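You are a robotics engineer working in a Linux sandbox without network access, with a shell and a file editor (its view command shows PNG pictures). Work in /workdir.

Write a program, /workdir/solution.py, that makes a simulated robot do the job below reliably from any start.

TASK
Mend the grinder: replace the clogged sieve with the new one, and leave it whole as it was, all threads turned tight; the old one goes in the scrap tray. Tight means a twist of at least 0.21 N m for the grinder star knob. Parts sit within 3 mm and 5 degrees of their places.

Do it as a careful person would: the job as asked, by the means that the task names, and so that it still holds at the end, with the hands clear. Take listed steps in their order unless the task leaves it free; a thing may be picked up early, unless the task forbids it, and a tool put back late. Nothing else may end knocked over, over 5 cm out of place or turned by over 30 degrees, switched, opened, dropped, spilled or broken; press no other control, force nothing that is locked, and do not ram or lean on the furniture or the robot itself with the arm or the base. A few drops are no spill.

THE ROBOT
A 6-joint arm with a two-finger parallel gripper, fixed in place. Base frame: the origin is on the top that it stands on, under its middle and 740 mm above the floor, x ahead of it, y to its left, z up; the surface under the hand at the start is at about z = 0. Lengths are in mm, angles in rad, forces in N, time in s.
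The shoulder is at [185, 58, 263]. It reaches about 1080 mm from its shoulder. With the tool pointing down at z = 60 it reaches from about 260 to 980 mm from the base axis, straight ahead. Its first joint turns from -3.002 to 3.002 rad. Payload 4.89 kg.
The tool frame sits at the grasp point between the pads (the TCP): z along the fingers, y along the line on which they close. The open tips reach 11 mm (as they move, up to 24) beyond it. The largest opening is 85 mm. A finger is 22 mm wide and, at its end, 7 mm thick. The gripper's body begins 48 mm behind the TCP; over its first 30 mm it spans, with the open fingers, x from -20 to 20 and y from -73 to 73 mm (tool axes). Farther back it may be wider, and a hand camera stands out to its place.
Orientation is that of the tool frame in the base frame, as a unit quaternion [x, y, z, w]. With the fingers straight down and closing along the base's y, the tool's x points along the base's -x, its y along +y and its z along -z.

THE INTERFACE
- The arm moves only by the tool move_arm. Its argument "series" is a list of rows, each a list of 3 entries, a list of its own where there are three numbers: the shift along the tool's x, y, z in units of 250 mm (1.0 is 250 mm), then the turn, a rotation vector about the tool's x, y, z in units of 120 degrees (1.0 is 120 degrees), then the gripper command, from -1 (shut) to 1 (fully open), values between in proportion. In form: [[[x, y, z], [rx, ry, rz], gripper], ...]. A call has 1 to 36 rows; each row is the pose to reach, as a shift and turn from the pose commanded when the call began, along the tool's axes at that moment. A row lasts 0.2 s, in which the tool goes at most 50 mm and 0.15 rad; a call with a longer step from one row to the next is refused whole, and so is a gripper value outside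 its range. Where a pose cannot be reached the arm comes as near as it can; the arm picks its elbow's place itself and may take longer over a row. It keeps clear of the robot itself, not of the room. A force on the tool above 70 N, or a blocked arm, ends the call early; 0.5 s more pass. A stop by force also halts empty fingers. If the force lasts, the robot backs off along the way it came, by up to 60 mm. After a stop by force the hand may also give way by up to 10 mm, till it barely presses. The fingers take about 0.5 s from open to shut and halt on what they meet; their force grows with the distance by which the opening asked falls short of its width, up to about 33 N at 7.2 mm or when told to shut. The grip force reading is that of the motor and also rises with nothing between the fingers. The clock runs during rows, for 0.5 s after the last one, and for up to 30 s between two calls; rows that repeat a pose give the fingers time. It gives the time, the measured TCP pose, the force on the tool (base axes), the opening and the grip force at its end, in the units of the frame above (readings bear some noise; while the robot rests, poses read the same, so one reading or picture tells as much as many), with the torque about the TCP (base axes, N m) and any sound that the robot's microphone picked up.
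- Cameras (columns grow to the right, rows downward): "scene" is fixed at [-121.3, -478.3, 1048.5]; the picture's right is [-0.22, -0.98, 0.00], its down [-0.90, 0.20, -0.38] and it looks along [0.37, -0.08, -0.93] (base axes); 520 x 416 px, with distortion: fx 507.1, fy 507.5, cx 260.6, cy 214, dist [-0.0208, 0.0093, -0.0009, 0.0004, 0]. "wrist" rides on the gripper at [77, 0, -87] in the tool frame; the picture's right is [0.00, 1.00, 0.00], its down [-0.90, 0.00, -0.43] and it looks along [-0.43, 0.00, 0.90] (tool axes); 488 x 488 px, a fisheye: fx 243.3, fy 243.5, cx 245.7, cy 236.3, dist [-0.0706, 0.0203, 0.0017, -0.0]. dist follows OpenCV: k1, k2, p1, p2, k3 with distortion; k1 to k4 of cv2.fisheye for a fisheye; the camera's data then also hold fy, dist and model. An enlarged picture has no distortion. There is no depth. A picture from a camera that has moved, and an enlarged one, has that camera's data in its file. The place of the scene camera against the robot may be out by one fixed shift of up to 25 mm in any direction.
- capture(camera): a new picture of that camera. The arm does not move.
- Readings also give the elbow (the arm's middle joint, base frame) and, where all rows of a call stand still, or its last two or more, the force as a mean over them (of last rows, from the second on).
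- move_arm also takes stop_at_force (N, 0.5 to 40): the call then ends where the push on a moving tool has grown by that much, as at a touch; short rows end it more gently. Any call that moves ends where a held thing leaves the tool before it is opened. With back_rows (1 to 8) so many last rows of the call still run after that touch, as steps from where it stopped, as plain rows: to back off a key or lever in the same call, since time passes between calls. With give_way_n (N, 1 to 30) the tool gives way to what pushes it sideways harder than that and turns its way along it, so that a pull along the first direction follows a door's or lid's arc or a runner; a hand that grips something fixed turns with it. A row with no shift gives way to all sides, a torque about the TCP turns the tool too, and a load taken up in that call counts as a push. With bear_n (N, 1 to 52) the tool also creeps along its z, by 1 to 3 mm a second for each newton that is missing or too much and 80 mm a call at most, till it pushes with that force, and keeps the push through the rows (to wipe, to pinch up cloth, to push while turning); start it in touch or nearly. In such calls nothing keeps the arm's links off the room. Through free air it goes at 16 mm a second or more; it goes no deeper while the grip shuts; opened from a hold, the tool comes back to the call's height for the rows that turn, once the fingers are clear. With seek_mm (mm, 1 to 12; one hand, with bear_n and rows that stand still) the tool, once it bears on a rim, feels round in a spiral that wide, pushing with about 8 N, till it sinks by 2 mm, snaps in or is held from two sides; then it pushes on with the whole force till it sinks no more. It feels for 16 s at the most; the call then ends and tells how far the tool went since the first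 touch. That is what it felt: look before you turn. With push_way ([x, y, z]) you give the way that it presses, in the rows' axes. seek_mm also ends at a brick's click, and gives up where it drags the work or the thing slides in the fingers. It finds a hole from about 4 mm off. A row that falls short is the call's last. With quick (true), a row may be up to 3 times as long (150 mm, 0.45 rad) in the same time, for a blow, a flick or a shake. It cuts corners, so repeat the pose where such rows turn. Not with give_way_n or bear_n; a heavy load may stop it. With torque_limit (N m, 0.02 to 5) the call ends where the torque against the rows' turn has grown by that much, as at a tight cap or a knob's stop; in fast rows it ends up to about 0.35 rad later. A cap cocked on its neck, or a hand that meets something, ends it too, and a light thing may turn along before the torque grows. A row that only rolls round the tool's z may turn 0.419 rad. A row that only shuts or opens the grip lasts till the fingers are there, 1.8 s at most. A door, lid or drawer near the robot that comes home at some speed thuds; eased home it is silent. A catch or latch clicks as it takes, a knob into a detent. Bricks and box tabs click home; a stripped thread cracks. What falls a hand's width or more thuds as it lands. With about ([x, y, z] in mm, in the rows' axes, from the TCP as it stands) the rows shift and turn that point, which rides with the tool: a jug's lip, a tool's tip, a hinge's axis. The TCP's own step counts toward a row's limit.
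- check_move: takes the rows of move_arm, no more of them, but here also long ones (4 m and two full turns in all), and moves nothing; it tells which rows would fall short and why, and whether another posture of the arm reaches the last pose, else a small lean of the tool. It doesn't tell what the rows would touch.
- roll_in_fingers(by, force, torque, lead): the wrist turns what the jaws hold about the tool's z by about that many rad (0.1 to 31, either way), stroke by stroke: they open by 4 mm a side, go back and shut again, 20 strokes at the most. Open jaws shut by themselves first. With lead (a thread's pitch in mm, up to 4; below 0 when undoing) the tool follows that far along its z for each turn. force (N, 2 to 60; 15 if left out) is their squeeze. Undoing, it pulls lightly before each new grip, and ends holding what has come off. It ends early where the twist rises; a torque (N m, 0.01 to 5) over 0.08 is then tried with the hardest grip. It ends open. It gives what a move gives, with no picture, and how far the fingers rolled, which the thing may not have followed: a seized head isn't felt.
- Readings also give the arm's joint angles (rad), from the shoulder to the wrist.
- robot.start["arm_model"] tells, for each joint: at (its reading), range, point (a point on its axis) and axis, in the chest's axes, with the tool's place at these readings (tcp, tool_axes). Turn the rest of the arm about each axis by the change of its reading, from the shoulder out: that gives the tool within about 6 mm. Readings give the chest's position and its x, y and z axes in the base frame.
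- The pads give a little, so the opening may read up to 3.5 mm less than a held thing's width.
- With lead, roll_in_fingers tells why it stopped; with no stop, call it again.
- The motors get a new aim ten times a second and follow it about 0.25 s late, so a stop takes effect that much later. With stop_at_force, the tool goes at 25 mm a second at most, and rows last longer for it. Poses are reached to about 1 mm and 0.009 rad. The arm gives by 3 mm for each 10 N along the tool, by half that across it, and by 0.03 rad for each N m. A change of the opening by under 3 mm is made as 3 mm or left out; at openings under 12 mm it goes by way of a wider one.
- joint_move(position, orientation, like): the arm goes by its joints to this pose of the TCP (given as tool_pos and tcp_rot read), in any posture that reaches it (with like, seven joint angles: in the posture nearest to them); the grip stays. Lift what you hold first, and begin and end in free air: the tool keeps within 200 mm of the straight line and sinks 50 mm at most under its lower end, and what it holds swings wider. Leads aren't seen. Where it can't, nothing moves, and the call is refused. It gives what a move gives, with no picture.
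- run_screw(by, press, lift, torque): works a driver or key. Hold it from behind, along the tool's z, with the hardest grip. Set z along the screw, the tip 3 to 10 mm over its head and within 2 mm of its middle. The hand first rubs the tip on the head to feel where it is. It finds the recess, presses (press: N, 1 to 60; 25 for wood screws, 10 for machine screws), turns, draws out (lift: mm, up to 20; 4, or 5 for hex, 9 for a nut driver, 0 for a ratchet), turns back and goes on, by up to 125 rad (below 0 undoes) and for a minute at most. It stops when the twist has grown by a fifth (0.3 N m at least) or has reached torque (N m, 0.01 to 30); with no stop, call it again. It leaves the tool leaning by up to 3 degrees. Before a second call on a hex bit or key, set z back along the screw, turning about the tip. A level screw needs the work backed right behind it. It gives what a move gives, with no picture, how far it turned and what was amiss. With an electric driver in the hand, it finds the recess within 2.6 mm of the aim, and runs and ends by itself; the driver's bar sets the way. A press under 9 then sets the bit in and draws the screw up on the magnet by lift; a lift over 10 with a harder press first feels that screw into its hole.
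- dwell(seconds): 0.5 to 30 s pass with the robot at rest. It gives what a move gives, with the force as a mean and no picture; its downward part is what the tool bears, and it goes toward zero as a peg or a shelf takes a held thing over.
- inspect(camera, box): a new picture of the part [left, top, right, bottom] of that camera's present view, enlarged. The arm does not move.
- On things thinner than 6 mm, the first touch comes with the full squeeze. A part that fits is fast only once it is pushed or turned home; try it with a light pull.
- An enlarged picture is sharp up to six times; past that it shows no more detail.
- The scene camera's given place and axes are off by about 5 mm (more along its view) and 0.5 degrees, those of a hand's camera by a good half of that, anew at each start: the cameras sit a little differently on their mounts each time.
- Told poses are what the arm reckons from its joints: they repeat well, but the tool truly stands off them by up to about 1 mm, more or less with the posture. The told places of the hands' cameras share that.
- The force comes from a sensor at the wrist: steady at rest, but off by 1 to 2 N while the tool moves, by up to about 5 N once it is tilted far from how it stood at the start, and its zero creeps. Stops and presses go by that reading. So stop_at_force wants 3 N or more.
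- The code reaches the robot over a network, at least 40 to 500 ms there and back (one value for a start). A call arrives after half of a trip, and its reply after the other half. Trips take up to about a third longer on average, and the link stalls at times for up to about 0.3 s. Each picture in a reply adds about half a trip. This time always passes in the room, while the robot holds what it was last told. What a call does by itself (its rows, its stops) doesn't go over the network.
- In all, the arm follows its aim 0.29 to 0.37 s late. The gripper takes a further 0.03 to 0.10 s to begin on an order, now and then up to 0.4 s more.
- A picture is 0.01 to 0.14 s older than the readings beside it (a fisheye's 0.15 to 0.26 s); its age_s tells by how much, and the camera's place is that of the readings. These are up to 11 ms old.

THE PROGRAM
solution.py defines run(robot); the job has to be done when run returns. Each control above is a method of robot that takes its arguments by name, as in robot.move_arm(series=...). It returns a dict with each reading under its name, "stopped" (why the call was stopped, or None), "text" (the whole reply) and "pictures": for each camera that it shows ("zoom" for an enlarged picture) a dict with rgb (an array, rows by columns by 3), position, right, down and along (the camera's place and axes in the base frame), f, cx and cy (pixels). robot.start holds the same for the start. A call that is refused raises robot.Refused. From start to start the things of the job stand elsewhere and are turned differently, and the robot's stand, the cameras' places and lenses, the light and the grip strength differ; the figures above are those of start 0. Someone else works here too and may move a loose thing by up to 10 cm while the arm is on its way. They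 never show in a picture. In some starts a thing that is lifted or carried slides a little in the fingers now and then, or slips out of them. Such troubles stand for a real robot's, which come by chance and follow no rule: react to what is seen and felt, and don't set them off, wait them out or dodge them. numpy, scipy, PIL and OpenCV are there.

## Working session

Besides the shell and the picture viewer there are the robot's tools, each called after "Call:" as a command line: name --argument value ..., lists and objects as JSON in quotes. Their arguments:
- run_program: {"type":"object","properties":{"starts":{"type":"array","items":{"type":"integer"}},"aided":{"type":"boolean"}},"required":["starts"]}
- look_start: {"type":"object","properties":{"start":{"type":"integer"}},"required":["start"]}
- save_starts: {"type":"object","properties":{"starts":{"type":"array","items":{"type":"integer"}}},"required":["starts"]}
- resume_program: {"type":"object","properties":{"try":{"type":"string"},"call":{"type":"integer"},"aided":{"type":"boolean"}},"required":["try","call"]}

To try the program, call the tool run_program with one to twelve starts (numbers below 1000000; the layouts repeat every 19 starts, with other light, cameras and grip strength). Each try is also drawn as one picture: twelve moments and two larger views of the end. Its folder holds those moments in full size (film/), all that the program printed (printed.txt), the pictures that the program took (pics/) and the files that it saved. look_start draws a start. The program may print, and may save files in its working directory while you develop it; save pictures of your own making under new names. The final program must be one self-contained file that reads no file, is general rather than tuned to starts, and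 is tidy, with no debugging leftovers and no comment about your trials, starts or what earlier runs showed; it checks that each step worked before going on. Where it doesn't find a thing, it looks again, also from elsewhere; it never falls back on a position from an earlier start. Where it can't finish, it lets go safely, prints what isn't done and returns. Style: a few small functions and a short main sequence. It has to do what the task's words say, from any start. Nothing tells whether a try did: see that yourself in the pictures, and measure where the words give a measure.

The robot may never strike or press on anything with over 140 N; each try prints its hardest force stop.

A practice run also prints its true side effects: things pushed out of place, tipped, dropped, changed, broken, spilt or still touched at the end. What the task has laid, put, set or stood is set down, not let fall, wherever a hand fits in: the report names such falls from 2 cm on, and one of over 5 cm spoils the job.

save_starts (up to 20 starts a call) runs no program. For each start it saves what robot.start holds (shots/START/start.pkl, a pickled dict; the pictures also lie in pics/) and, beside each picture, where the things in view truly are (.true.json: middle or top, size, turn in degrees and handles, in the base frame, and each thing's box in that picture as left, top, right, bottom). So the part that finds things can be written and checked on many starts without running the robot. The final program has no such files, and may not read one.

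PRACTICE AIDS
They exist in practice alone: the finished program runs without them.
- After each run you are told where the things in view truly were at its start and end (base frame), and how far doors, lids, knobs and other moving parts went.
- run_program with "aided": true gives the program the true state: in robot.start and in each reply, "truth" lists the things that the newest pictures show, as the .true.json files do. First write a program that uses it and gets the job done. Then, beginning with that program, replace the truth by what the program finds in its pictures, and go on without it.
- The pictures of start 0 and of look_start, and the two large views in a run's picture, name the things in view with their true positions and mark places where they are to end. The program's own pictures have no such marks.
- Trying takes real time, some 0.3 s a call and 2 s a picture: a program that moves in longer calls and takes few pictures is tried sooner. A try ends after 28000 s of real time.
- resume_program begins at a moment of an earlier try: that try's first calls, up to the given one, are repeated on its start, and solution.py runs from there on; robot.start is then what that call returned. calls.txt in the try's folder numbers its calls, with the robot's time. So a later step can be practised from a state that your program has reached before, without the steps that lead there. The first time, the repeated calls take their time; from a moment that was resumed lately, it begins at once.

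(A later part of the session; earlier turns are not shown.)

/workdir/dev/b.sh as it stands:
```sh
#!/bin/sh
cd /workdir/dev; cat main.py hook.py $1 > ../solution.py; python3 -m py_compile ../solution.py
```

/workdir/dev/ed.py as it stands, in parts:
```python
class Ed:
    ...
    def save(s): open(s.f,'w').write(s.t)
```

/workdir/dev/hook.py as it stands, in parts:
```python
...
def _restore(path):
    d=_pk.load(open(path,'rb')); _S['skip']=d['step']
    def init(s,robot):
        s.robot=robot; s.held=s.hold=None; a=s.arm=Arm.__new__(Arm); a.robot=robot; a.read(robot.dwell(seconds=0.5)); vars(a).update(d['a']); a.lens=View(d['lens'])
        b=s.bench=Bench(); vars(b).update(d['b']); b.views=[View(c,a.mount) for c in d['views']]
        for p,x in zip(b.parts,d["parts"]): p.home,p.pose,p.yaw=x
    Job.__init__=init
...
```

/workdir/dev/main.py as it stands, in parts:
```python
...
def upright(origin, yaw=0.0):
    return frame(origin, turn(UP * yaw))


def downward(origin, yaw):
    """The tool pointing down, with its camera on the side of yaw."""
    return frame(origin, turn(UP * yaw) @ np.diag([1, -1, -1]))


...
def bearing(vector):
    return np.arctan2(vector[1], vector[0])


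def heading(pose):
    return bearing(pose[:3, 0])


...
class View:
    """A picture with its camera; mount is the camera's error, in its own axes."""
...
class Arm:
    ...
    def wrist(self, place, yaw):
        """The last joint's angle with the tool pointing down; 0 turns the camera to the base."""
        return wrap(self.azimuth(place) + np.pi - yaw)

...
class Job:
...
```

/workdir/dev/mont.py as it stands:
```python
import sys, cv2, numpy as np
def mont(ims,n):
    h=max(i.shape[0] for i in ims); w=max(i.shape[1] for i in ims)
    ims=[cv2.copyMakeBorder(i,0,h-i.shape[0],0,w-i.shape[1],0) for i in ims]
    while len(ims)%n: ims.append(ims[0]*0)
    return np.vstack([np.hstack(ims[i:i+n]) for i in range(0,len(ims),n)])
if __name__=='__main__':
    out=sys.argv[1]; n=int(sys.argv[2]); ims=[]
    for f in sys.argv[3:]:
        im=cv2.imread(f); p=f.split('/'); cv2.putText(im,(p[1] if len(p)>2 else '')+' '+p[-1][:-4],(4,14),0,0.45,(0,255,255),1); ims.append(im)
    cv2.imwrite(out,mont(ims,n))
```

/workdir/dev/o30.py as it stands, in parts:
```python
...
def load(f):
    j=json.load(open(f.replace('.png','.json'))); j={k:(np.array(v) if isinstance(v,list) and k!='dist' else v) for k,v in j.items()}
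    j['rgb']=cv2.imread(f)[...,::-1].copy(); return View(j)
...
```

```bash
cd /workdir; grep STATE runs/067_start229/log.txt; awk '{print $1,$2,$4}' runs/064_start229/calls.txt | sed -n 380,520p | tr '\n' ';' | cut -c1-4000; ls runs/064_start229/pics | wc -l; ls runs/064_start229/pics | tr '\n' ' ' | cut -c1-3000
```

```text
   78.6 STATE 59 step 2 take_off star knob 1
  269.7 STATE 122 step 3 take_off star knob 2
  537.0 STATE 204 step 4 take_off star knob 3
  755.7 STATE 280 step 5 take_off cover
  943.2 STATE 420 step 6 take_off feed throat
 1008.2 STATE 468 step 7 scrap clogged sieve
 1109.1 STATE 534 step 8 fit new sieve
 1171.9 STATE 578 step 9 fit feed throat
 1230.4 STATE 618 step 10 fit cover
 1298.2 STATE 665 step 11 fasten star knob 1
 1535.8 STATE 749 step 12 fasten star knob 2
 1784.2 STATE 836 step 13 fasten star knob 3
380 841.2 move_arm;381 842.4 move_arm;382 842.4 capture;383 843.6 move_arm;384 847.7 move_arm;385 848.9 move_arm;386 848.9 capture;387 850.1 move_arm;388 854.2 move_arm;389 855.3 move_arm;390 855.4 capture;391 856.7 move_arm;392 862.8 move_arm;393 863.9 move_arm;394 864.0 capture;395 864.1 check_move;396 865.3 move_arm;397 867.4 move_arm;398 868.7 move_arm;399 868.8 inspect;400 870.2 move_arm;401 871.8 move_arm;402 874.5 move_arm;403 875.6 move_arm;404 876.8 move_arm;405 877.9 move_arm;406 879.3 move_arm;407 881.6 move_arm;408 881.6 check_move;409 888.8 move_arm;410 890.4 move_arm;411 891.7 move_arm;412 893.8 move_arm;413 895.5 move_arm;414 896.9 move_arm;415 898.0 move_arm;416 900.3 move_arm;417 901.5 move_arm;418 901.5 capture;419 902.7 move_arm;420 906.8 move_arm;421 907.9 move_arm;422 908.0 capture;423 909.1 move_arm;424 913.3 move_arm;425 914.4 move_arm;426 914.5 capture;427 915.8 move_arm;428 921.9 move_arm;429 923.0 move_arm;430 923.1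 capture;431 923.3 check_move;432 924.4 move_arm;433 925.5 move_arm;434 927.3 move_arm;435 927.3 inspect;436 929.1 move_arm;437 930.3 move_arm;438 931.4 move_arm;439 933.7 move_arm;440 934.9 move_arm;441 934.9 capture;442 936.1 move_arm;443 940.2 move_arm;444 941.3 move_arm;445 941.4 capture;446 942.6 move_arm;447 946.7 move_arm;448 947.8 move_arm;449 947.9 capture;450 948.2 check_move;451 949.3 move_arm;452 953.9 move_arm;453 955.6 move_arm;454 955.6 inspect;455 957.1 move_arm;456 958.6 move_arm;457 961.3 move_arm;458 962.5 move_arm;459 963.8 move_arm;460 965.0 move_arm;461 965.1 check_move;462 968.6 move_arm;463 969.9 move_arm;464 969.9 check_move;465 972.9 move_arm;466 974.7 move_arm;467 976.0 move_arm;468 977.2 move_arm;469 978.3 move_arm;470 981.8 move_arm;471 982.9 move_arm;472 983.0 capture;473 984.2 move_arm;474 988.1 move_arm;475 989.2 move_arm;476 989.3 capture;477 990.5 move_arm;478 994.6 move_arm;479 995.7 move_arm;480 995.7 capture;481 997.1 move_arm;482 998.2 move_arm;483 999.3 move_arm;484 1000.4 move_arm;485 1001.7 move_arm;486 1001.8 capture;487 1002.9 move_arm;488 1007.1 move_arm;489 1008.2 move_arm;490 1008.2 capture;491 1009.4 move_arm;492 1013.6 move_arm;493 1014.7 move_arm;494 1014.7 capture;495 1015.3 check_move;496 1016.4 move_arm;497 1023.5 move_arm;498 1024.7 move_arm;499 1024.7 inspect;500 1024.8 check_move;501 1026.0 move_arm;502 1029.9 move_arm;503 1031.0 move_arm;504 1031.1 inspect;505 1031.2 check_move;506 1032.3 move_arm;507 1036.5 move_arm;508 1037.6 move_arm;509 1037.6 inspect;510 1062.8 check_move;511 1064.0 move_arm;512 1070.7 move_arm;513 1072.2 move_arm;514 1072.3 inspect;515 1072.4 check_move;516 1074.0 move_arm;517 1078.1 move_arm;518 1079.6 move_arm;519 1079.7 inspect;520 1079.9 check_move;
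354
000_scene.json 000_scene.png 000_wrist.json 000_wrist.png 001_scene.json 001_scene.png 007_wrist.json 007_wrist.png 013_wrist.json 013_wrist.png 018_zoom.json 018_zoom.png 023_zoom.json 023_zoom.png 028_zoom.json 028_zoom.png 033_zoom.json 033_zoom.png 038_zoom.json 038_zoom.png 043_zoom.json 043_zoom.png 050_wrist.json 050_wrist.png 055_wrist.json 055_wrist.png 060_wrist.json 060_wrist.png 066_zoom.json 066_zoom.png 072_zoom.json 072_zoom.png 078_zoom.json 078_zoom.png 1004_wrist.json 1004_wrist.png 1009_wrist.json 1009_wrist.png 1014_zoom.json 1014_zoom.png 1019_zoom.json 1019_zoom.png 1024_zoom.json 1024_zoom.png 1030_zoom.json 1030_zoom.png 1035_zoom.json 1035_zoom.png 1040_zoom.json 1040_zoom.png 1045_zoom.json 1045_zoom.png 1050_zoom.json 1050_zoom.png 1055_zoom.json 1055_zoom.png 1060_wrist.json 1060_wrist.png 1065_wrist.json 1065_wrist.png 1071_wrist.json 1071_wrist.png 1076_zoom.json 1076_zoom.png 1081_zoom.json 1081_zoom.png 1086_zoom.json 1086_zoom.png 1091_zoom.json 1091_zoom.png 1096_zoom.json 1096_zoom.png 1101_zoom.json 1101_zoom.png 1106_zoom.json 1106_zoom.png 1111_zoom.json 1111_zoom.png 1116_zoom.json 1116_zoom.png 122_wrist.json 122_wrist.png 126_wrist.json 126_wrist.png 131_wrist.json 131_wrist.png 137_zoom.json 137_zoom.png 154_zoom.json 154_zoom.png 159_zoom.json 159_zoom.png 198_wrist.json 198_wrist.png 202_wrist.json 202_wrist.png 206_wrist.json 206_wrist.png 213_zoom.json 213_zoom.png 230_zoom.json 230_zoom.png 235_zoom.json 235_zoom.png 274_wrist.json 274_wrist.png 279_wrist.json 279_wrist.png 283_wrist.json 283_wrist.png 290_zoom.json 290_zoom.png 307_zoom.json 307_zoom.png 312_zoom.json 312_zoom.png 318_wrist.json 318_wrist.png 322_wrist.json 322_wrist.png 326_wrist.json 326_wrist.png 350_zoom.json 350_zoom.png 376_zoom.json 376_zoom.png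 381_zoom.json 381_zoom.png 387_wrist.json 387_wrist.png 391_wrist.json 391_wrist.png 395_wrist.json 395_wrist.png 401_zoom.json 401_zoom.png 423_zoom.json 423_zoom.png 429_wrist.json 429_wrist.png 433_wrist.json 433_wrist.png 438_wrist.json 438_wrist.png 442_wrist.json 442_wrist.png 447_zoom.json 447_zoom.png 467_wrist.json 467_wrist.png 471_wrist.json 471_wrist.png 475_wrist.json 475_wrist.png 479_wrist.json 479_wrist.png 484_zoom.json 484_zoom.png 490_wrist.json 490_wrist.png 494_wrist.json 494_wrist.png 499_wrist.json 499_wrist.png 504_zoom.json 504_zoom.png 522_wrist.json 522_wrist.png 526_wrist.json 526_wrist.png 530_wrist.json 530_wrist.png 537_wrist.json 537_wrist.png 541_wrist.json 541_wrist.png 545_wrist.json 545_wrist.png 550_zoom.json 550_zoom.png 555_zoom.json 555_zoom.png 560_zoom.json 560_zoom.png 566_zoom.json 566_zoom.png 571_zoom.json 571_zoom.png 576_zoom.json 576_zoom.png 581_zoom.json 581_zoom.png 587_zoom.json 587_zoom.png 592_zoom.json 592_zoom.png 597_zoom.json 597_zoom.png 602_zoom.json 602_zoom.png 607_zoom.json 607_zoom.png 613_zoom.json 613_zoom.png 618_zoom.json 618_zoom.png 623_zoom.json 623_zoom.png 628_zoom.json 628_zoom.png 633_zoom.json 633_zoom.png 63
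```

```bash
cd /workdir; grep -n "STATE.*fit new sieve" -A75 runs/067_start229/log.txt | cut -c1-170
```

```text
344: 1109.1 STATE 534 step 8 fit new sieve
345- 1109.1 > fit  new sieve@<474.9 -110.3 0.1 y-45.0 l0.0>
346- 1109.1  > survey 
347- 1129.6  > locate  new sieve@<474.9 -110.3 0.1 y-45.0 l0.0>
348- 1129.6   > examine  new sieve@<474.9 -110.3 0.1 y-45.0 l0.0>
349- 1137.3    = search [v70] -> [[0.81 <474.9 -110.3 0.1 y-45.0 l0.0>]] (0s)
350- 1137.3    = refine [v70] -> [0.81 <474.9 -110.3 0.0 y-45.0 l0.0>] (0s)
351- 1137.3   = examine  -> True
352- 1137.3  > stand_up  new sieve@<474.9 -110.3 0.0 y-45.0 l0.0>
353- 1137.3  > pick  new sieve@<474.9 -110.3 0.0 y-45.0 l0.0>
354- 1137.3   > grasp  new sieve@<474.9 -110.3 0.0 y-45.0 l0.0> 35.05
355- 1138.7    #554 move  p[475.0, -111.1, 94.3] F[-0.4, 0.7, -0.1] T0.07 w69.9  
356- 1140.3    #555 move {'stop_at_force': 8} p[474.8, -111.3, 79.0] F[-1.0, 0.1, 0.4] T0.08 w69.9  
357- 1145.9    settle 5 miss [-0.7, 0.2, 0.1]
358- 1148.6    #561 move {'stop_at_force': 6} p[475.1, -110.3, 34.8] F[-0.2, -0.2, -0.1] T0.05 w69.9  
359- 1148.6    settle 0 miss [-0.2, 0.0, 0.2]
360- 1148.6   > grip  new sieve@<474.9 -110.3 0.0 y-45.0 l0.0>
361- 1149.9    #562 move  p[475.0, -110.3, 34.9] F[-0.3, 0.1, -0.1] T0.06 w57.0  
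362- 1151.3   #563 move {'stop_at_force': 20} p[475.1, -110.4, 42.9] F[0.1, 0.0, -1.6] T0.05 w57.0  
363- 1151.3  > insert  new sieve@<474.9 -110.3 0.0 y-45.0 l0.0>
364- 1151.3   > carry  new sieve@<474.9 -110.3 0.0 y-45.0 l0.0> <610.2 -251.7 116.9 y165.0 l0.4>
365- 1157.7   > measure_hold  new sieve@<474.9 -110.3 0.0 y-45.0 l0.0>
366- 1157.7    = search [v71] -> [[0.72 <611.2 -250.9 121.7 y-44.5 l0.5>]] (0s)
367- 1157.7    = refine [v71] -> [0.73 <611.4 -251.1 121.9 y-44.5 l0.5>] (0s)
368- 1161.3   settle 2 miss [0.3, -0.3, -0.1]
369- 1162.8   #570 move {'stop_at_force': 6} p[609.9, -252.2, 147.2] F[0.2, 0.6, -0.3] T0.08 w57.0  
370- 1162.8   settle 0 miss [-0.1, 0.0, -0.5]
371- 1165.0   #571 move {'stop_at_force': 8} p[609.7, -252.4, 116.8] F[0.3, -0.3, 0.4] T0.07 w57.0 stopped in row 2: the force on the tool changed by as much a 
372- 1165.0   > release  new sieve@<610.2 -251.6 82.0 y-45.0 l0.0> 12
373- 1166.3    #572 move  p[609.7, -252.4, 116.8] F[-0.3, 0.5, -0.6] T0.07 w69.9  
374- 1168.4    #573 move {'stop_at_force': 10} p[609.7, -252.5, 146.8] F[0.1, 0.1, -1.1] T0.04 w69.9  
375- 1168.4  > confirm  new sieve@<610.2 -251.6 82.0 y-45.0 l0.0>
376- 1168.4   > examine  new sieve@<610.2 -251.6 82.0 y-45.0 l0.0>
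377- 1171.9    = search [v72] -> [[0.59 <610.2 -252.4 82.0 y-45.0 l0.0>]] (0s)
378- 1171.9    = refine [v72] -> [0.65 <609.7 -252.0 82.2 y-45.0 l0.0>] (0s)
379- 1171.9   = examine  -> True
380- 1171.9 STATE 578 step 9 fit feed throat
381- 1171.9 > fit  feed throat@<461.2 -311.9 1.0 y25.4 l0.0>
382- 1171.9  > survey 
383- 1174.7   #580 move  p[609.4, -250.8, 235.4] F[0.4, 0.1, -0.4] T0.04 w84.7  
384- 1193.4  > locate  feed throat@<461.2 -311.9 1.0 y25.4 l0.0>
385- 1193.4   > examine  feed throat@<461.2 -311.9 1.0 y25.4 l0.0>
386- 1202.8    = search [v76] -> [[0.97 <461.2 -311.9 1.0 y25.4 l0.0>]] (0s)
387- 1202.8    = refine [v76] -> [0.98 <461.0 -311.8 0.6 y25.4 l0.0>] (0s)
388- 1202.8   = examine  -> True
389- 1202.8  > stand_up  feed throat@<461.0 -311.8 0.6 y25.4 l0.0>
390- 1202.8  > pick  feed throat@<461.0 -311.8 0.6 y25.4 l0.0>
391- 1202.8   > grasp  feed throat@<461.0 -311.8 0.6 y25.4 l0.0> 37.13
392- 1204.5    #598 move  p[463.4, -313.6, 96.7] F[-0.6, -0.2, 0.0] T0.05 w33.7  
393- 1206.0    #599 move {'stop_at_force': 8} p[463.2, -313.6, 82.1] F[0.0, 0.4, 0.1] T0.06 w33.7  
394- 1208.3    settle 2 miss [-0.1, 0.4, 0.3]
395- 1211.0    #602 move {'stop_at_force': 6} p[461.2, -312.1, 37.1] F[-0.4, -0.1, 0.0] T0.07 w33.7  
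396- 1211.0    settle 0 miss [-0.2, 0.3, 0.0]
397- 1211.0   > grip  feed throat@<461.0 -311.8 0.6 y25.4 l0.0>
398- 1212.3    #603 move  p[461.2, -312.1, 37.2] F[-0.7, 0.1, 0.8] T0.06 w21.5  
399- 1213.6   #604 move {'stop_at_force': 20} p[461.1, -312.0, 44.8] F[-0.3, -0.2, -1.2] T0.05 w21.5  
400- 1213.6  > insert  feed throat@<461.0 -311.8 0.6 y25.4 l0.0>
401- 1213.6   > carry  feed throat@<461.0 -311.8 0.6 y25.4 l0.0> <609.5 -252.4 146.6 y164.4 l0.3>
402- 1218.6   > measure_hold  feed throat@<461.0 -311.8 0.6 y25.4 l0.0>
403- 1218.6    = search [v77] -> [[0.64 <610.0 -252.2 127.6 y-44.5 l0.6>]] (0s)
404- 1218.6    = refine [v77] -> [0.64 <610.3 -252.4 127.4 y-44.5 l0.5>] (0s)
405- 1221.0   settle 1 miss [0.0, 0.1, 0.0]
406- 1222.2   #610 move {'stop_at_force': 6} p[609.5, -252.6, 160.1] F[-1.0, -0.4, -0.5] T0.05 w21.5  
407- 1222.2   settle 0 miss [0.3, -0.0, -0.2]
408- 1223.5   #611 move {'stop_at_force': 8} p[610.0, -253.0, 151.1] F[-0.1, -0.1, 1.1] T0.08 w21.5 stopped in row 2: the force on the tool changed by as much a 
409- 1223.5   > release  feed throat@<609.7 -252.0 110.0 y-45.0 l0.0> 12
410- 1224.9    #612 move  p[610.0, -253.0, 151.1] F[-0.1, -0.3, 0.1] T0.07 w33.7  
411- 1227.0    #613 move {'stop_at_force': 10} p[609.7, -252.7, 181.2] F[0.2, -0.2, -0.7] T0.05 w33.7  
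412- 1227.0  > confirm  feed throat@<609.7 -252.0 110.0 y-45.0 l0.0>
413- 1227.0   > examine  feed throat@<609.7 -252.0 110.0 y-45.0 l0.0>
414- 1230.4    = search [v78] -> [[0.96 <609.7 -252.0 110.0 y-45.0 l0.0>]] (0s)
415- 1230.4    = refine [v78] -> [0.96 <609.5 -252.2 111.1 y-45.0 l0.0>] (0s)
416- 1230.4   = examine  -> True
417- 1230.4 STATE 618 step 10 fit cover
418- 1230.4 > fit  cover@<489.9 -421.6 0.8 y-44.9 l0.0>
419- 1230.4  > survey 
```

```bash
cd /workdir; cat dev/x_r186.py; echo ------; cat dev/x_r201.py; echo; cat runs/064_start229/pics/490_wrist.json; echo; grep -n "set_down\|STATE" runs/067_start229/log.txt | cut -c1-150; grep -c capture runs/064_start229/calls.txt; awk '$4=="capture"||$4=="inspect"{print $1,$4}' runs/064_start229/calls.txt | head -75 | tr '\n' ';'; ls runs/064_start229/pics/*.png | xargs -n1 basename | sort -n | head -78 | tr '\n' ' '
```

```text
_restore('/workdir/runs/048_start186/state%s.pkl' % [l.split()[2] for l in open('/workdir/runs/048_start186/log.txt') if 'STATE' in l and 'fasten star knob 1' in l][0])
_i0=Job.__init__
def _i1(s,robot):
    _i0(s,robot); s.arm.aim=s.arm.plumb=downward(s.arm.pose[:3,3],heading(s.arm.pose)); s.arm.opening=85
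    k=s.bench.knobs[0]; k.before=s.bench.views; k.pose=upright([740,-262,0])
Job.__init__=_i1
_su=Job.stand_up
class _Done(Exception): pass
def _su1(s,p):
    _su(s,p); raise _Done()
Job.stand_up=_su1
_hs=Job.has_swing_room
def _hs1(s,place,yaw,obst):
    r=_hs(s,place,yaw,obst)
    if r: _w('swing room at %s yaw %.0f wrist %.2f'%(_f(np.round(place)),np.degrees(yaw),s.arm.wrist(place,yaw)))
    return r
Job.has_swing_room=_hs1
------

_restore('/workdir/runs/054_start201/state%s.pkl' % [l.split()[2] for l in open('/workdir/runs/054_start201/log.txt') if 'STATE' in l and 'take_off star knob 3' in l][0])
def _run(robot):
    job=Job(robot); arm,b=job.arm,job.bench; k=b.knobs[1]
    arm.aim=arm.plumb=downward(arm.pose[:3,3],heading(arm.pose)); arm.opening=0
    job.held,job.hold=k,np.linalg.inv(arm.pose)@upright(arm.pose[:3,3]-UP*30,0); k.pose=k.home
    first=[upright([*arm.pose[:2,3],0])]
    def step(k):
        if first: job.set_down(k,first.pop(),heading(arm.aim))
        job.locate(k)
    _rp(job,step,k)
    print('first test done',_f(k.pose))
    job.pick(k); first.append(upright([*b.knobs[0].pose[:2,3],0]))
    _rp(job,step,k)
    print('second test done',_f(k.pose))
    job.withdraw()

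{"position": [600.1, -326.8, 416.2], "right": [-0.9921, 0.1256, 0.001], "down": [0.1133, 0.8921, 0.4374], "along": [0.054, 0.434, -0.8993], "f": 243.3, "cx": 245.7, "cy": 236.3, "fy": 243.5, "dist": [-0.0706, 0.0203, 0.0017, -0.0], "model": "fisheye", "age_s": 0.205}
20:   78.6 STATE 59 step 2 take_off star knob 1
58:  256.8  > set_down  star knob 1@<542.1 -233.1 96.8 y-81.0 l0.0> <470.2 -191.6 0.0 y-45.0 l0.0> 2.44
69:  269.7 STATE 122 step 3 take_off star knob 2
107:  514.3  > set_down  star knob 2@<660.2 -201.5 97.3 y-55.9 l0.0> <750.2 -151.6 0.0 y-45.0 l0.0> -0.96
118:  537.0 STATE 204 step 4 take_off star knob 3
156:  741.5  > set_down  star knob 3@<628.1 -319.5 96.6 y-73.3 l0.0> <650.2 -411.6 0.0 y-45.0 l0.0> 5.06
167:  755.7 STATE 280 step 5 take_off cover
263:  928.3  > set_down  cover@<610.4 -251.1 82.3 y-45.1 l0.0> <490.2 -421.6 0.0 y-49.9 l0.0> 2.88
274:  943.2 STATE 420 step 6 take_off feed throat
301:  994.8  > set_down  feed throat@<609.8 -251.3 111.5 y-45.0 l0.0> <460.2 -311.6 0.0 y-45.0 l0.0> 4.10
312: 1008.2 STATE 468 step 7 scrap clogged sieve
332: 1063.5  > set_down  clogged sieve@<610.4 -250.8 82.4 y-45.0 l0.0> <790.7 -440.1 4.0 y135.0 l0.0> 3.93
344: 1109.1 STATE 534 step 8 fit new sieve
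380: 1171.9 STATE 578 step 9 fit feed throat
417: 1230.4 STATE 618 step 10 fit cover
455: 1298.2 STATE 665 step 11 fasten star knob 1
525: 1535.8 STATE 749 step 12 fasten star knob 2
597: 1784.2 STATE 836 step 13 fasten star knob 3
59
1 capture;6 capture;11 capture;15 inspect;19 inspect;23 inspect;27 inspect;31 inspect;35 inspect;41 capture;45 capture;49 capture;54 inspect;59 inspect;64 inspect;96 capture;100 capture;104 capture;110 inspect;125 inspect;130 inspect;162 capture;166 capture;170 capture;176 inspect;192 inspect;197 inspect;232 capture;236 capture;240 capture;247 inspect;263 inspect;268 inspect;274 capture;278 capture;282 capture;305 inspect;330 inspect;335 inspect;341 capture;345 capture;349 capture;355 inspect;376 inspect;382 capture;386 capture;390 capture;394 capture;399 inspect;418 capture;422 capture;426 capture;430 capture;435 inspect;441 capture;445 capture;449 capture;454 inspect;472 capture;476 capture;480 capture;486 capture;490 capture;494 capture;499 inspect;504 inspect;509 inspect;514 inspect;519 inspect;524 inspect;529 inspect;534 inspect;539 inspect;544 inspect;549 inspect;000_scene.png 000_wrist.png 001_scene.png 007_wrist.png 013_wrist.png 018_zoom.png 023_zoom.png 028_zoom.png 033_zoom.png 038_zoom.png 043_zoom.png 050_wrist.png 055_wrist.png 060_wrist.png 066_zoom.png 072_zoom.png 078_zoom.png 122_wrist.png 126_wrist.png 131_wrist.png 137_zoom.png 154_zoom.png 159_zoom.png 198_wrist.png 202_wrist.png 206_wrist.png 213_zoom.png 230_zoom.png 235_zoom.png 274_wrist.png 279_wrist.png 283_wrist.png 290_zoom.png 307_zoom.png 312_zoom.png 318_wrist.png 322_wrist.png 326_wrist.png 350_zoom.png 376_zoom.png 381_zoom.png 387_wrist.png 391_wrist.png 395_wrist.png 401_zoom.png 423_zoom.png 429_wrist.png 433_wrist.png 438_wrist.png 442_wrist.png 447_zoom.png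 467_wrist.png 471_wrist.png 475_wrist.png 479_wrist.png 484_zoom.png 490_wrist.png 494_wrist.png 499_wrist.png 504_zoom.png 522_wrist.png 526_wrist.png 530_wrist.png 537_wrist.png 541_wrist.png 545_wrist.png 550_zoom.png 555_zoom.png 560_zoom.png 566_zoom.png 571_zoom.png 576_zoom.png 581_zoom.png 587_zoom.png 592_zoom.png 597_zoom.png 602_zoom.png 607_zoom.png 
```

```bash
cd /workdir; cat > dev/x_r229.py <<'EOF'

_restore('/workdir/runs/067_start229/state534.pkl')
import json as _js
from PIL import Image as _Im
def _pic(n):
    d=_js.load(open('/workdir/runs/064_start229/pics/%s.json'%n)); d={k:(np.array(v) if k in('position','right','down','along') else v) for k,v in d.items()}
    d['rgb']=np.array(_Im.open('/workdir/runs/064_start229/pics/%s.png'%n).convert('RGB')); return d
_i0=Job.__init__
def _i1(s,robot):
    _i0(s,robot); s.arm.aim=s.arm.plumb=downward(s.arm.pose[:3,3],heading(s.arm.pose)); s.arm.opening=85
    n=s.bench.new; n.before=[View(_pic(p),s.arm.mount) for p in ('499_wrist','494_wrist','490_wrist')]
    n.before.sort(key=lambda v:s.arm.wrist(s.bench.axis,bearing(v.eye-s.bench.axis)))
    n.pose=upright([*s.arm.pose[:2,3],0])
Job.__init__=_i1
EOF
sh dev/b.sh x_r229.py; python3 dev/mont.py 2>/dev/null | head -3; python3 - <<'EOF'
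from PIL import Image
ims=[Image.open('/workdir/runs/064_start229/pics/%s_wrist.png'%n) for n in (490,494,499,522,526,530)]
W=Image.new('RGB',(488*3,488*2))
for i,m in enumerate(ims): W.paste(m,(488*(i%3),488*(i//3)))
W.save('/workdir/dev/a.png')
EOF
```

```text
(no output)
```

View /workdir/dev/a.png

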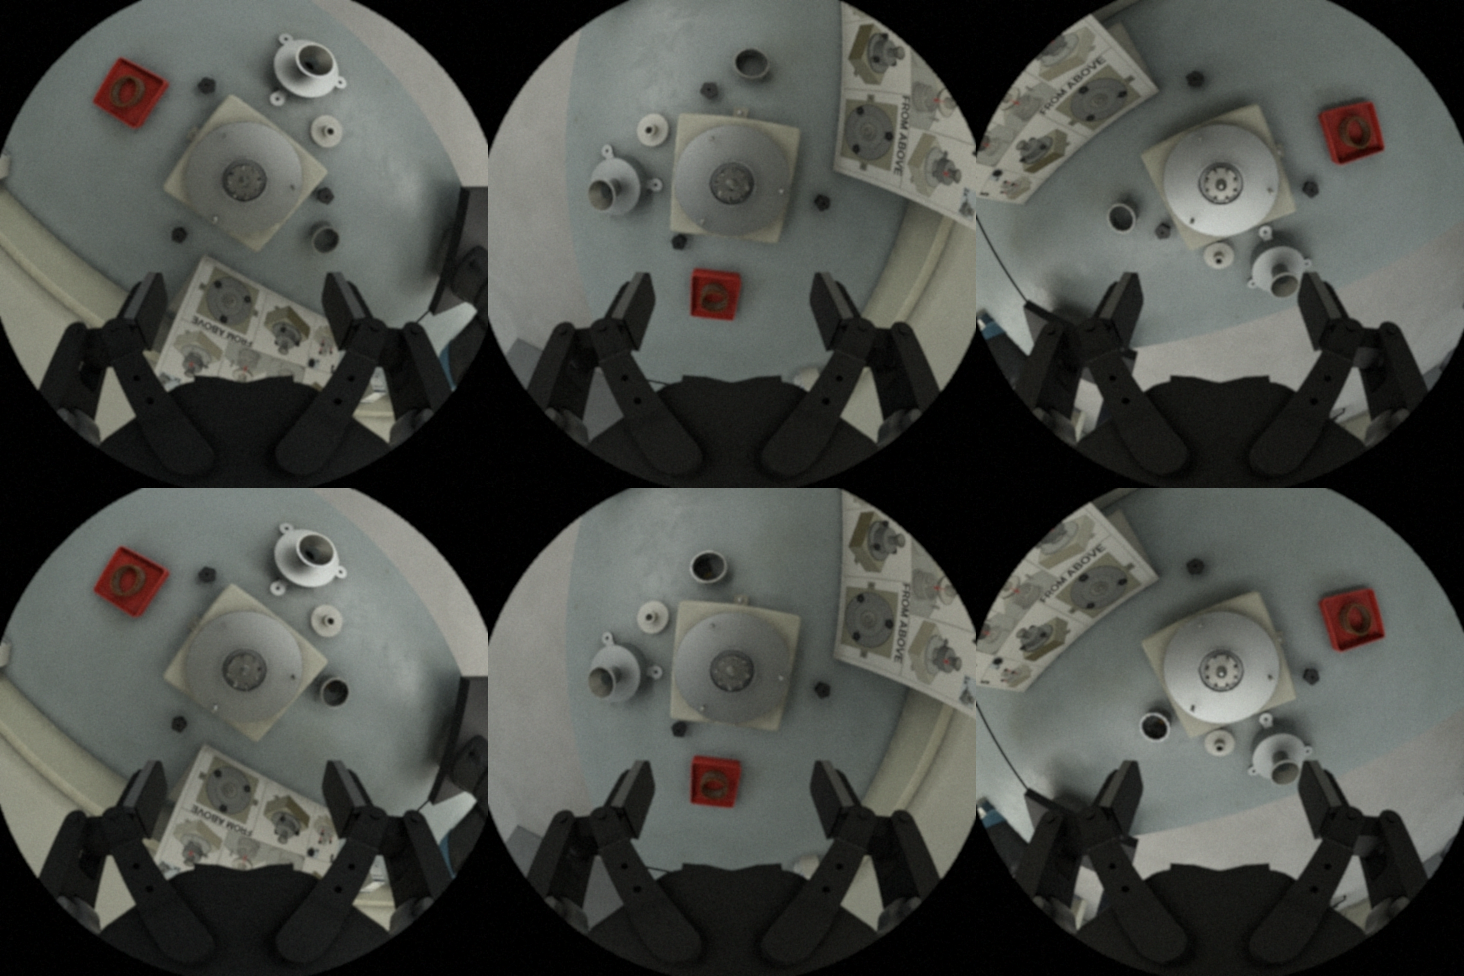

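Call:
resume_program --try "064_start229" --call 466

```text
start 229: the program ran to its end; ended at 2230 s after 526 calls; force stops 0; side effects: none; picture: runs/068_start229/film.png
truly, at the start (base frame, mm): new sieve middle [475.0, -111.0, 17.0], turned -14.0 degrees; feed throat middle [610.0, -252.0, 124.0], turned -45.0 degrees; grinder cover middle [621.0, -242.0, 128.0], turned -45.0 degrees; grinder star knob middle [660.0, -203.0, 101.0], turned -45.0 degrees; grinder star knob middle [543.0, -234.0, 101.0], turned -45.0 degrees; grinder star knob middle [628.0, -320.0, 101.0], turned -45.0 degrees; scrap tray top [791.0, -440.0, 4.0], turned -45.0 degrees
truly, at the end (base frame, mm): feed throat middle [611.0, -253.0, 124.0], turned -46.0 degrees; grinder cover middle [621.0, -242.0, 128.0], turned -45.0 degrees; grinder star knob middle [660.0, -203.0, 100.0], turned -81.0 degrees; grinder star knob middle [543.0, -234.0, 100.0], turned 149.0 degrees; grinder star knob middle [628.0, -320.0, 100.0], turned 143.0 degrees; clogged sieve middle [790.0, -439.0, 21.0], turned -45.0 degrees; scrap tray top [791.0, -440.0, 4.0], turned -45.0 degrees; scrap tray middle [791.0, -440.0, 14.0], turned -45.0 degrees; leaflet middle [618.0, 113.0, 133.0], turned -42.0 degrees
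The grinder is mended.
end 2230.0 calls 526 real 588
```

```bash
cd /workdir; head -70 runs/068_start229/log.txt | cut -c1-160; grep twists runs/068_start229/log.txt runs/067_start22*/log.txt
```

```text
  975.7 #1 dwel {'seconds': 0.5} p[527.1, -164.3, 174.4] F[-0.6, -1.2, -0.3] T0.00 w85.1  
  975.7 > fit  new sieve@<527.1 -164.3 0.0 y0.0 l0.0>
  975.7  > survey 
  997.1  > locate  new sieve@<527.1 -164.3 0.0 y0.0 l0.0>
  997.1   > hunt  new sieve@<527.1 -164.3 0.0 y0.0 l0.0>
  997.1    > survey 
 1015.8    = spot_changes [v7 v6 v5] -> [[490.174, -128.624, 17.0] [457.174, -179.624, 17.0] [535.174, -194.624, 127.0] [550.174, -122.624, 17.0] [415.174, -137
 1015.8    > scrutinize  new sieve@<527.1 -164.3 0.0 y0.0 l0.0> [535.174, -194.624, 127.0]
 1038.6     = spot_lying [v14 v15 v16] -> [0.28 <494.3 -181.1 53.1 y38.1 l100.1>] (20s)
 1038.6    = scrutinize  -> [0 -]
 1038.6    > scrutinize  new sieve@<527.1 -164.3 0.0 y0.0 l0.0> [550.174, -122.624, 17.0]
 1083.6     = spot_lying [v17 v18 v19] -> [0.23 <562.7 -166.6 39.5 y55.2 l87.6>] (14s)
 1083.6    = scrutinize  -> [0 -]
 1083.6    > scrutinize  new sieve@<527.1 -164.3 0.0 y0.0 l0.0> [490.174, -128.624, 17.0]
 1122.4     = spot_lying [v20 v21 v22] -> [0.17 <523.2 -167.6 43.0 y19.7 l124.3>] (13s)
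 1122.4    = scrutinize  -> [0 -]
 1122.4    > scrutinize  new sieve@<527.1 -164.3 0.0 y0.0 l0.0> [457.174, -179.624, 17.0]
 1160.7     = spot_lying [v23 v24 v25] -> [0.84 <457.8 -182.5 0.3 y56.2 l0.5>] (14s)
 1160.7     > examine  new sieve@<457.8 -182.5 0.3 y0.0 l0.0> <457.8 -182.5 0.3 y0.0 l0.0>
 1181.5      = search [v26] -> [[0.69 <457.0 -182.5 0.3 y0.0 l0.0>]] (0s)
 1181.5      = refine [v26] -> [0.77 <457.5 -182.2 -0.1 y0.0 l0.0>] (0s)
 1181.5     = examine  -> True
 1181.5    = scrutinize  -> [1.00 <457.5 -182.2 -0.1 y0.0 l0.0>]
 1181.5  > stand_up  new sieve@<457.5 -182.2 -0.1 y0.0 l0.0>
 1181.5  > pick  new sieve@<457.5 -182.2 -0.1 y0.0 l0.0>
 1181.5   > grasp  new sieve@<457.5 -182.2 -0.1 y0.0 l0.0> 34.86
 1182.9    #95 move  p[457.7, -182.3, 95.6] F[0.2, -0.3, -0.7] T0.04 w69.2  
 1184.5    #96 move {'stop_at_force': 8} p[458.2, -182.5, 80.3] F[-0.7, 0.1, 0.4] T0.08 w69.2  
 1186.7    settle 2 miss [-0.4, 0.1, -0.5]
 1189.5    #99 move {'stop_at_force': 6} p[457.8, -182.4, 35.5] F[0.0, 0.0, -0.3] T0.05 w69.2  
 1189.5    settle 0 miss [-0.3, 0.2, -0.6]
 1189.5   > grip  new sieve@<457.5 -182.2 -0.1 y0.0 l0.0>
 1191.0    #100 move  p[457.8, -182.3, 35.6] F[0.3, -0.6, 0.0] T0.05 w57.7  
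 1192.2   #101 move {'stop_at_force': 20} p[457.8, -182.3, 43.2] F[-0.4, -0.6, -0.8] T0.02 w57.7  
 1192.2  > insert  new sieve@<457.5 -182.2 -0.1 y0.0 l0.0>
 1192.2   > carry  new sieve@<457.5 -182.2 -0.1 y0.0 l0.0> <610.5 -251.6 117.7 y165.0 l0.2>
 1197.7   > measure_hold  new sieve@<457.5 -182.2 -0.1 y0.0 l0.0>
 1197.7    = search [v27] -> [[0.72 <610.5 -251.0 122.5 y9.9 l0.2>]] (0s)
 1197.7    = refine [v27] -> [0.73 <611.1 -250.9 122.1 y9.9 l0.2>] (0s)
 1198.9   settle 0 miss [-0.1, 0.1, -0.6]
 1200.2   #106 move {'stop_at_force': 6} p[609.9, -252.6, 147.3] F[-0.5, 0.3, 0.1] T0.06 w57.7  
 1200.2   settle 0 miss [-0.0, -0.0, 0.0]
 1202.5   #107 move {'stop_at_force': 8} p[610.7, -253.0, 117.4] F[-0.7, -0.6, 0.9] T0.07 w57.7 stopped in row 2: the force on the tool changed by as much a 
 1202.5   > release  new sieve@<610.2 -251.6 82.0 y-45.0 l0.0> 12
 1203.9    #108 move  p[610.7, -252.9, 117.4] F[-1.1, -0.3, 0.1] T0.08 w69.6  
 1206.0    #109 move {'stop_at_force': 10} p[610.4, -252.4, 147.3] F[-0.2, 0.7, -0.8] T0.04 w69.6  
 1206.0  > confirm  new sieve@<610.2 -251.6 82.0 y-45.0 l0.0>
 1206.0   > examine  new sieve@<610.2 -251.6 82.0 y-45.0 l0.0>
 1209.4    = search [v28] -> [[0.61 <610.2 -251.6 82.0 y-45.0 l0.0>]] (0s)
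 1209.4    = refine [v28] -> [0.67 <610.3 -252.0 82.5 y-45.0 l0.0>] (0s)
 1209.4   = examine  -> True
 1209.4 > fit  feed throat@<461.2 -311.9 1.0 y25.4 l0.0>
 1209.4  > survey 
 1212.2   #116 move  p[610.7, -251.4, 235.1] F[-0.3, 0.3, -0.6] T0.04 w85.1  
 1230.9  > locate  feed throat@<461.2 -311.9 1.0 y25.4 l0.0>
 1230.9   > examine  feed throat@<461.2 -311.9 1.0 y25.4 l0.0>
 1240.4    = search [v32] -> [[0.97 <459.6 -309.5 1.0 y25.4 l0.0>]] (0s)
 1240.4    = refine [v32] -> [0.98 <459.2 -309.5 1.4 y25.4 l0.0>] (0s)
 1240.4   = examine  -> True
 1240.4  > stand_up  feed throat@<459.2 -309.5 1.4 y25.4 l0.0>
 1240.4  > pick  feed throat@<459.2 -309.5 1.4 y25.4 l0.0>
 1240.4   > grasp  feed throat@<459.2 -309.5 1.4 y25.4 l0.0> 37.91
 1242.0    #134 move  p[461.0, -311.9, 97.8] F[-0.6, 0.5, -0.7] T0.06 w33.3  
 1243.6    #135 move {'stop_at_force': 8} p[460.0, -310.4, 83.4] F[0.4, 0.1, 0.0] T0.06 w33.3  
 1244.7    settle 1 miss [0.3, -0.2, 0.6]
 1247.4    #137 move {'stop_at_force': 6} p[459.1, -309.5, 38.2] F[-0.3, 0.1, 0.0] T0.06 w33.3  
 1247.4    settle 0 miss [0.1, -0.0, -0.3]
 1247.4   > grip  feed throat@<459.2 -309.5 1.4 y25.4 l0.0>
 1248.8    #138 move  p[459.1, -309.5, 38.4] F[0.0, 0.2, 0.0] T0.05 w21.5  
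 1250.0   #139 move {'stop_at_force': 20} p[458.9, -309.2, 45.7] F[0.0, 0.3, -0.8] T0.05 w21.5  
runs/068_start229/log.txt: 1756.8   twists [4, 39, 48]
runs/068_start229/log.txt: 1989.2   twists [5, 47, 47, 52]
runs/068_start229/log.txt: 2211.3   twists [8, 36, 23, 25, 25, 17, 35, 50, 44]
runs/067_start222/log.txt: 1465.4   twists [0, 44]
runs/067_start222/log.txt: 1699.0   twists [0, 34, 38, 39, 42, 45]
runs/067_start222/log.txt: 1948.9   twists [0, 15, 19, 15, 28, 38, 30]
runs/067_start229/log.txt: 1529.0   twists [6, 23, 23, 12, 19, 35, 40, 40, 44, 34]
runs/067_start229/log.txt: 1776.9   twists [5, 37, 40, 37]
runs/067_start229/log.txt: 1996.0   twists [6, 30, 49]
```

View /workdir/runs/068_start229/film.png

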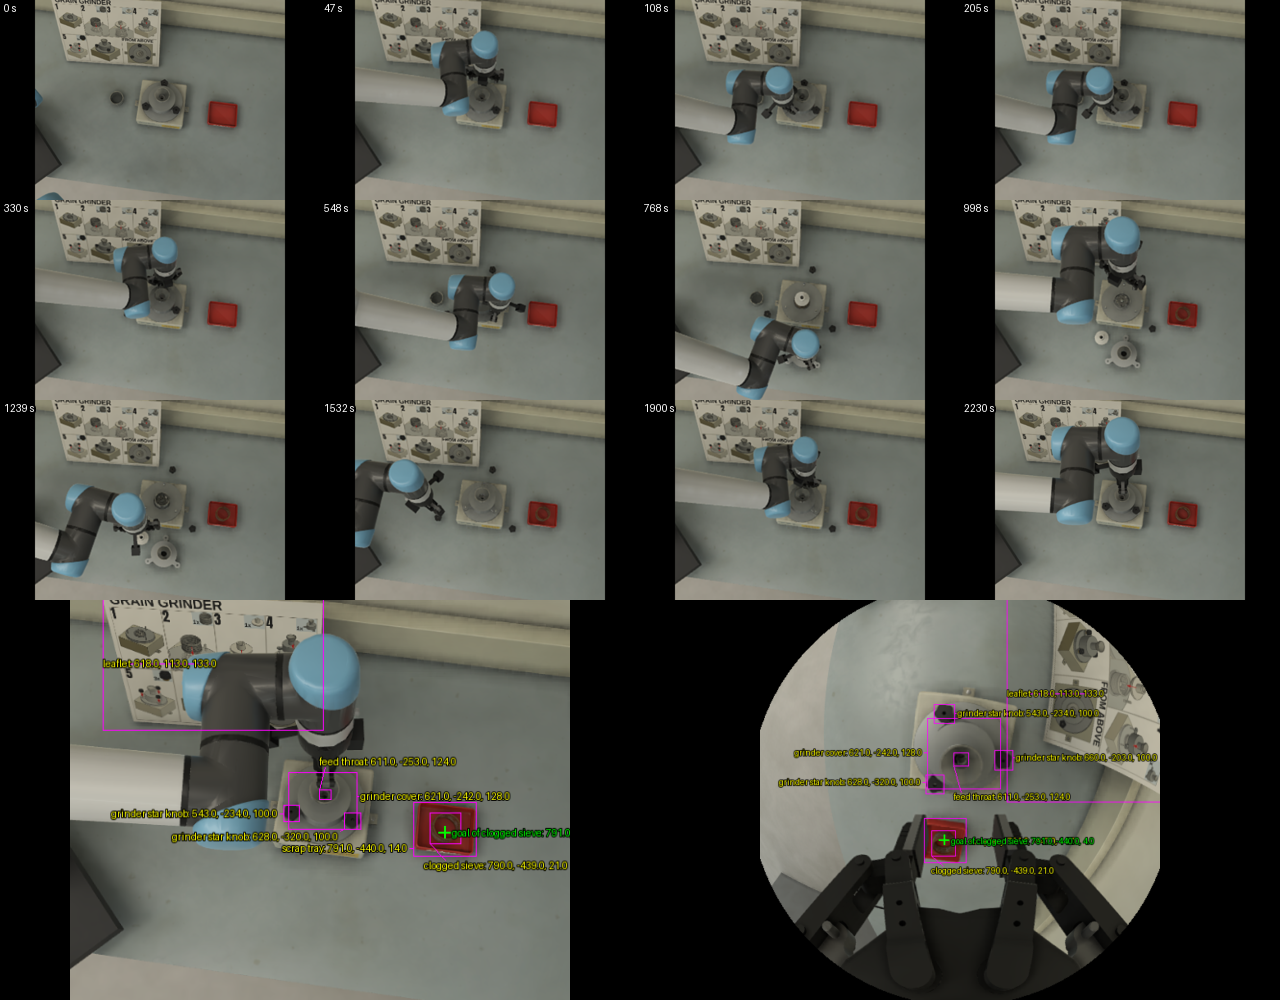

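```bash
cd /workdir; python3 dev/unused.py; cp dev/main.py dev/main_v9.py; cp dev/main.py solution.py; python3 -m py_compile solution.py; awk 'length>120' solution.py | wc -l; grep -n "open(\|pickle\|truth\|print(" solution.py; wc -l solution.py
```

```text
30 longest function
0
1164:                    print(f"Trying again: {trouble}")
1316:        print("The grinder is mended.")
1318:        print(f"Stopped because {failure}. Not done:",
1320 solution.py
```

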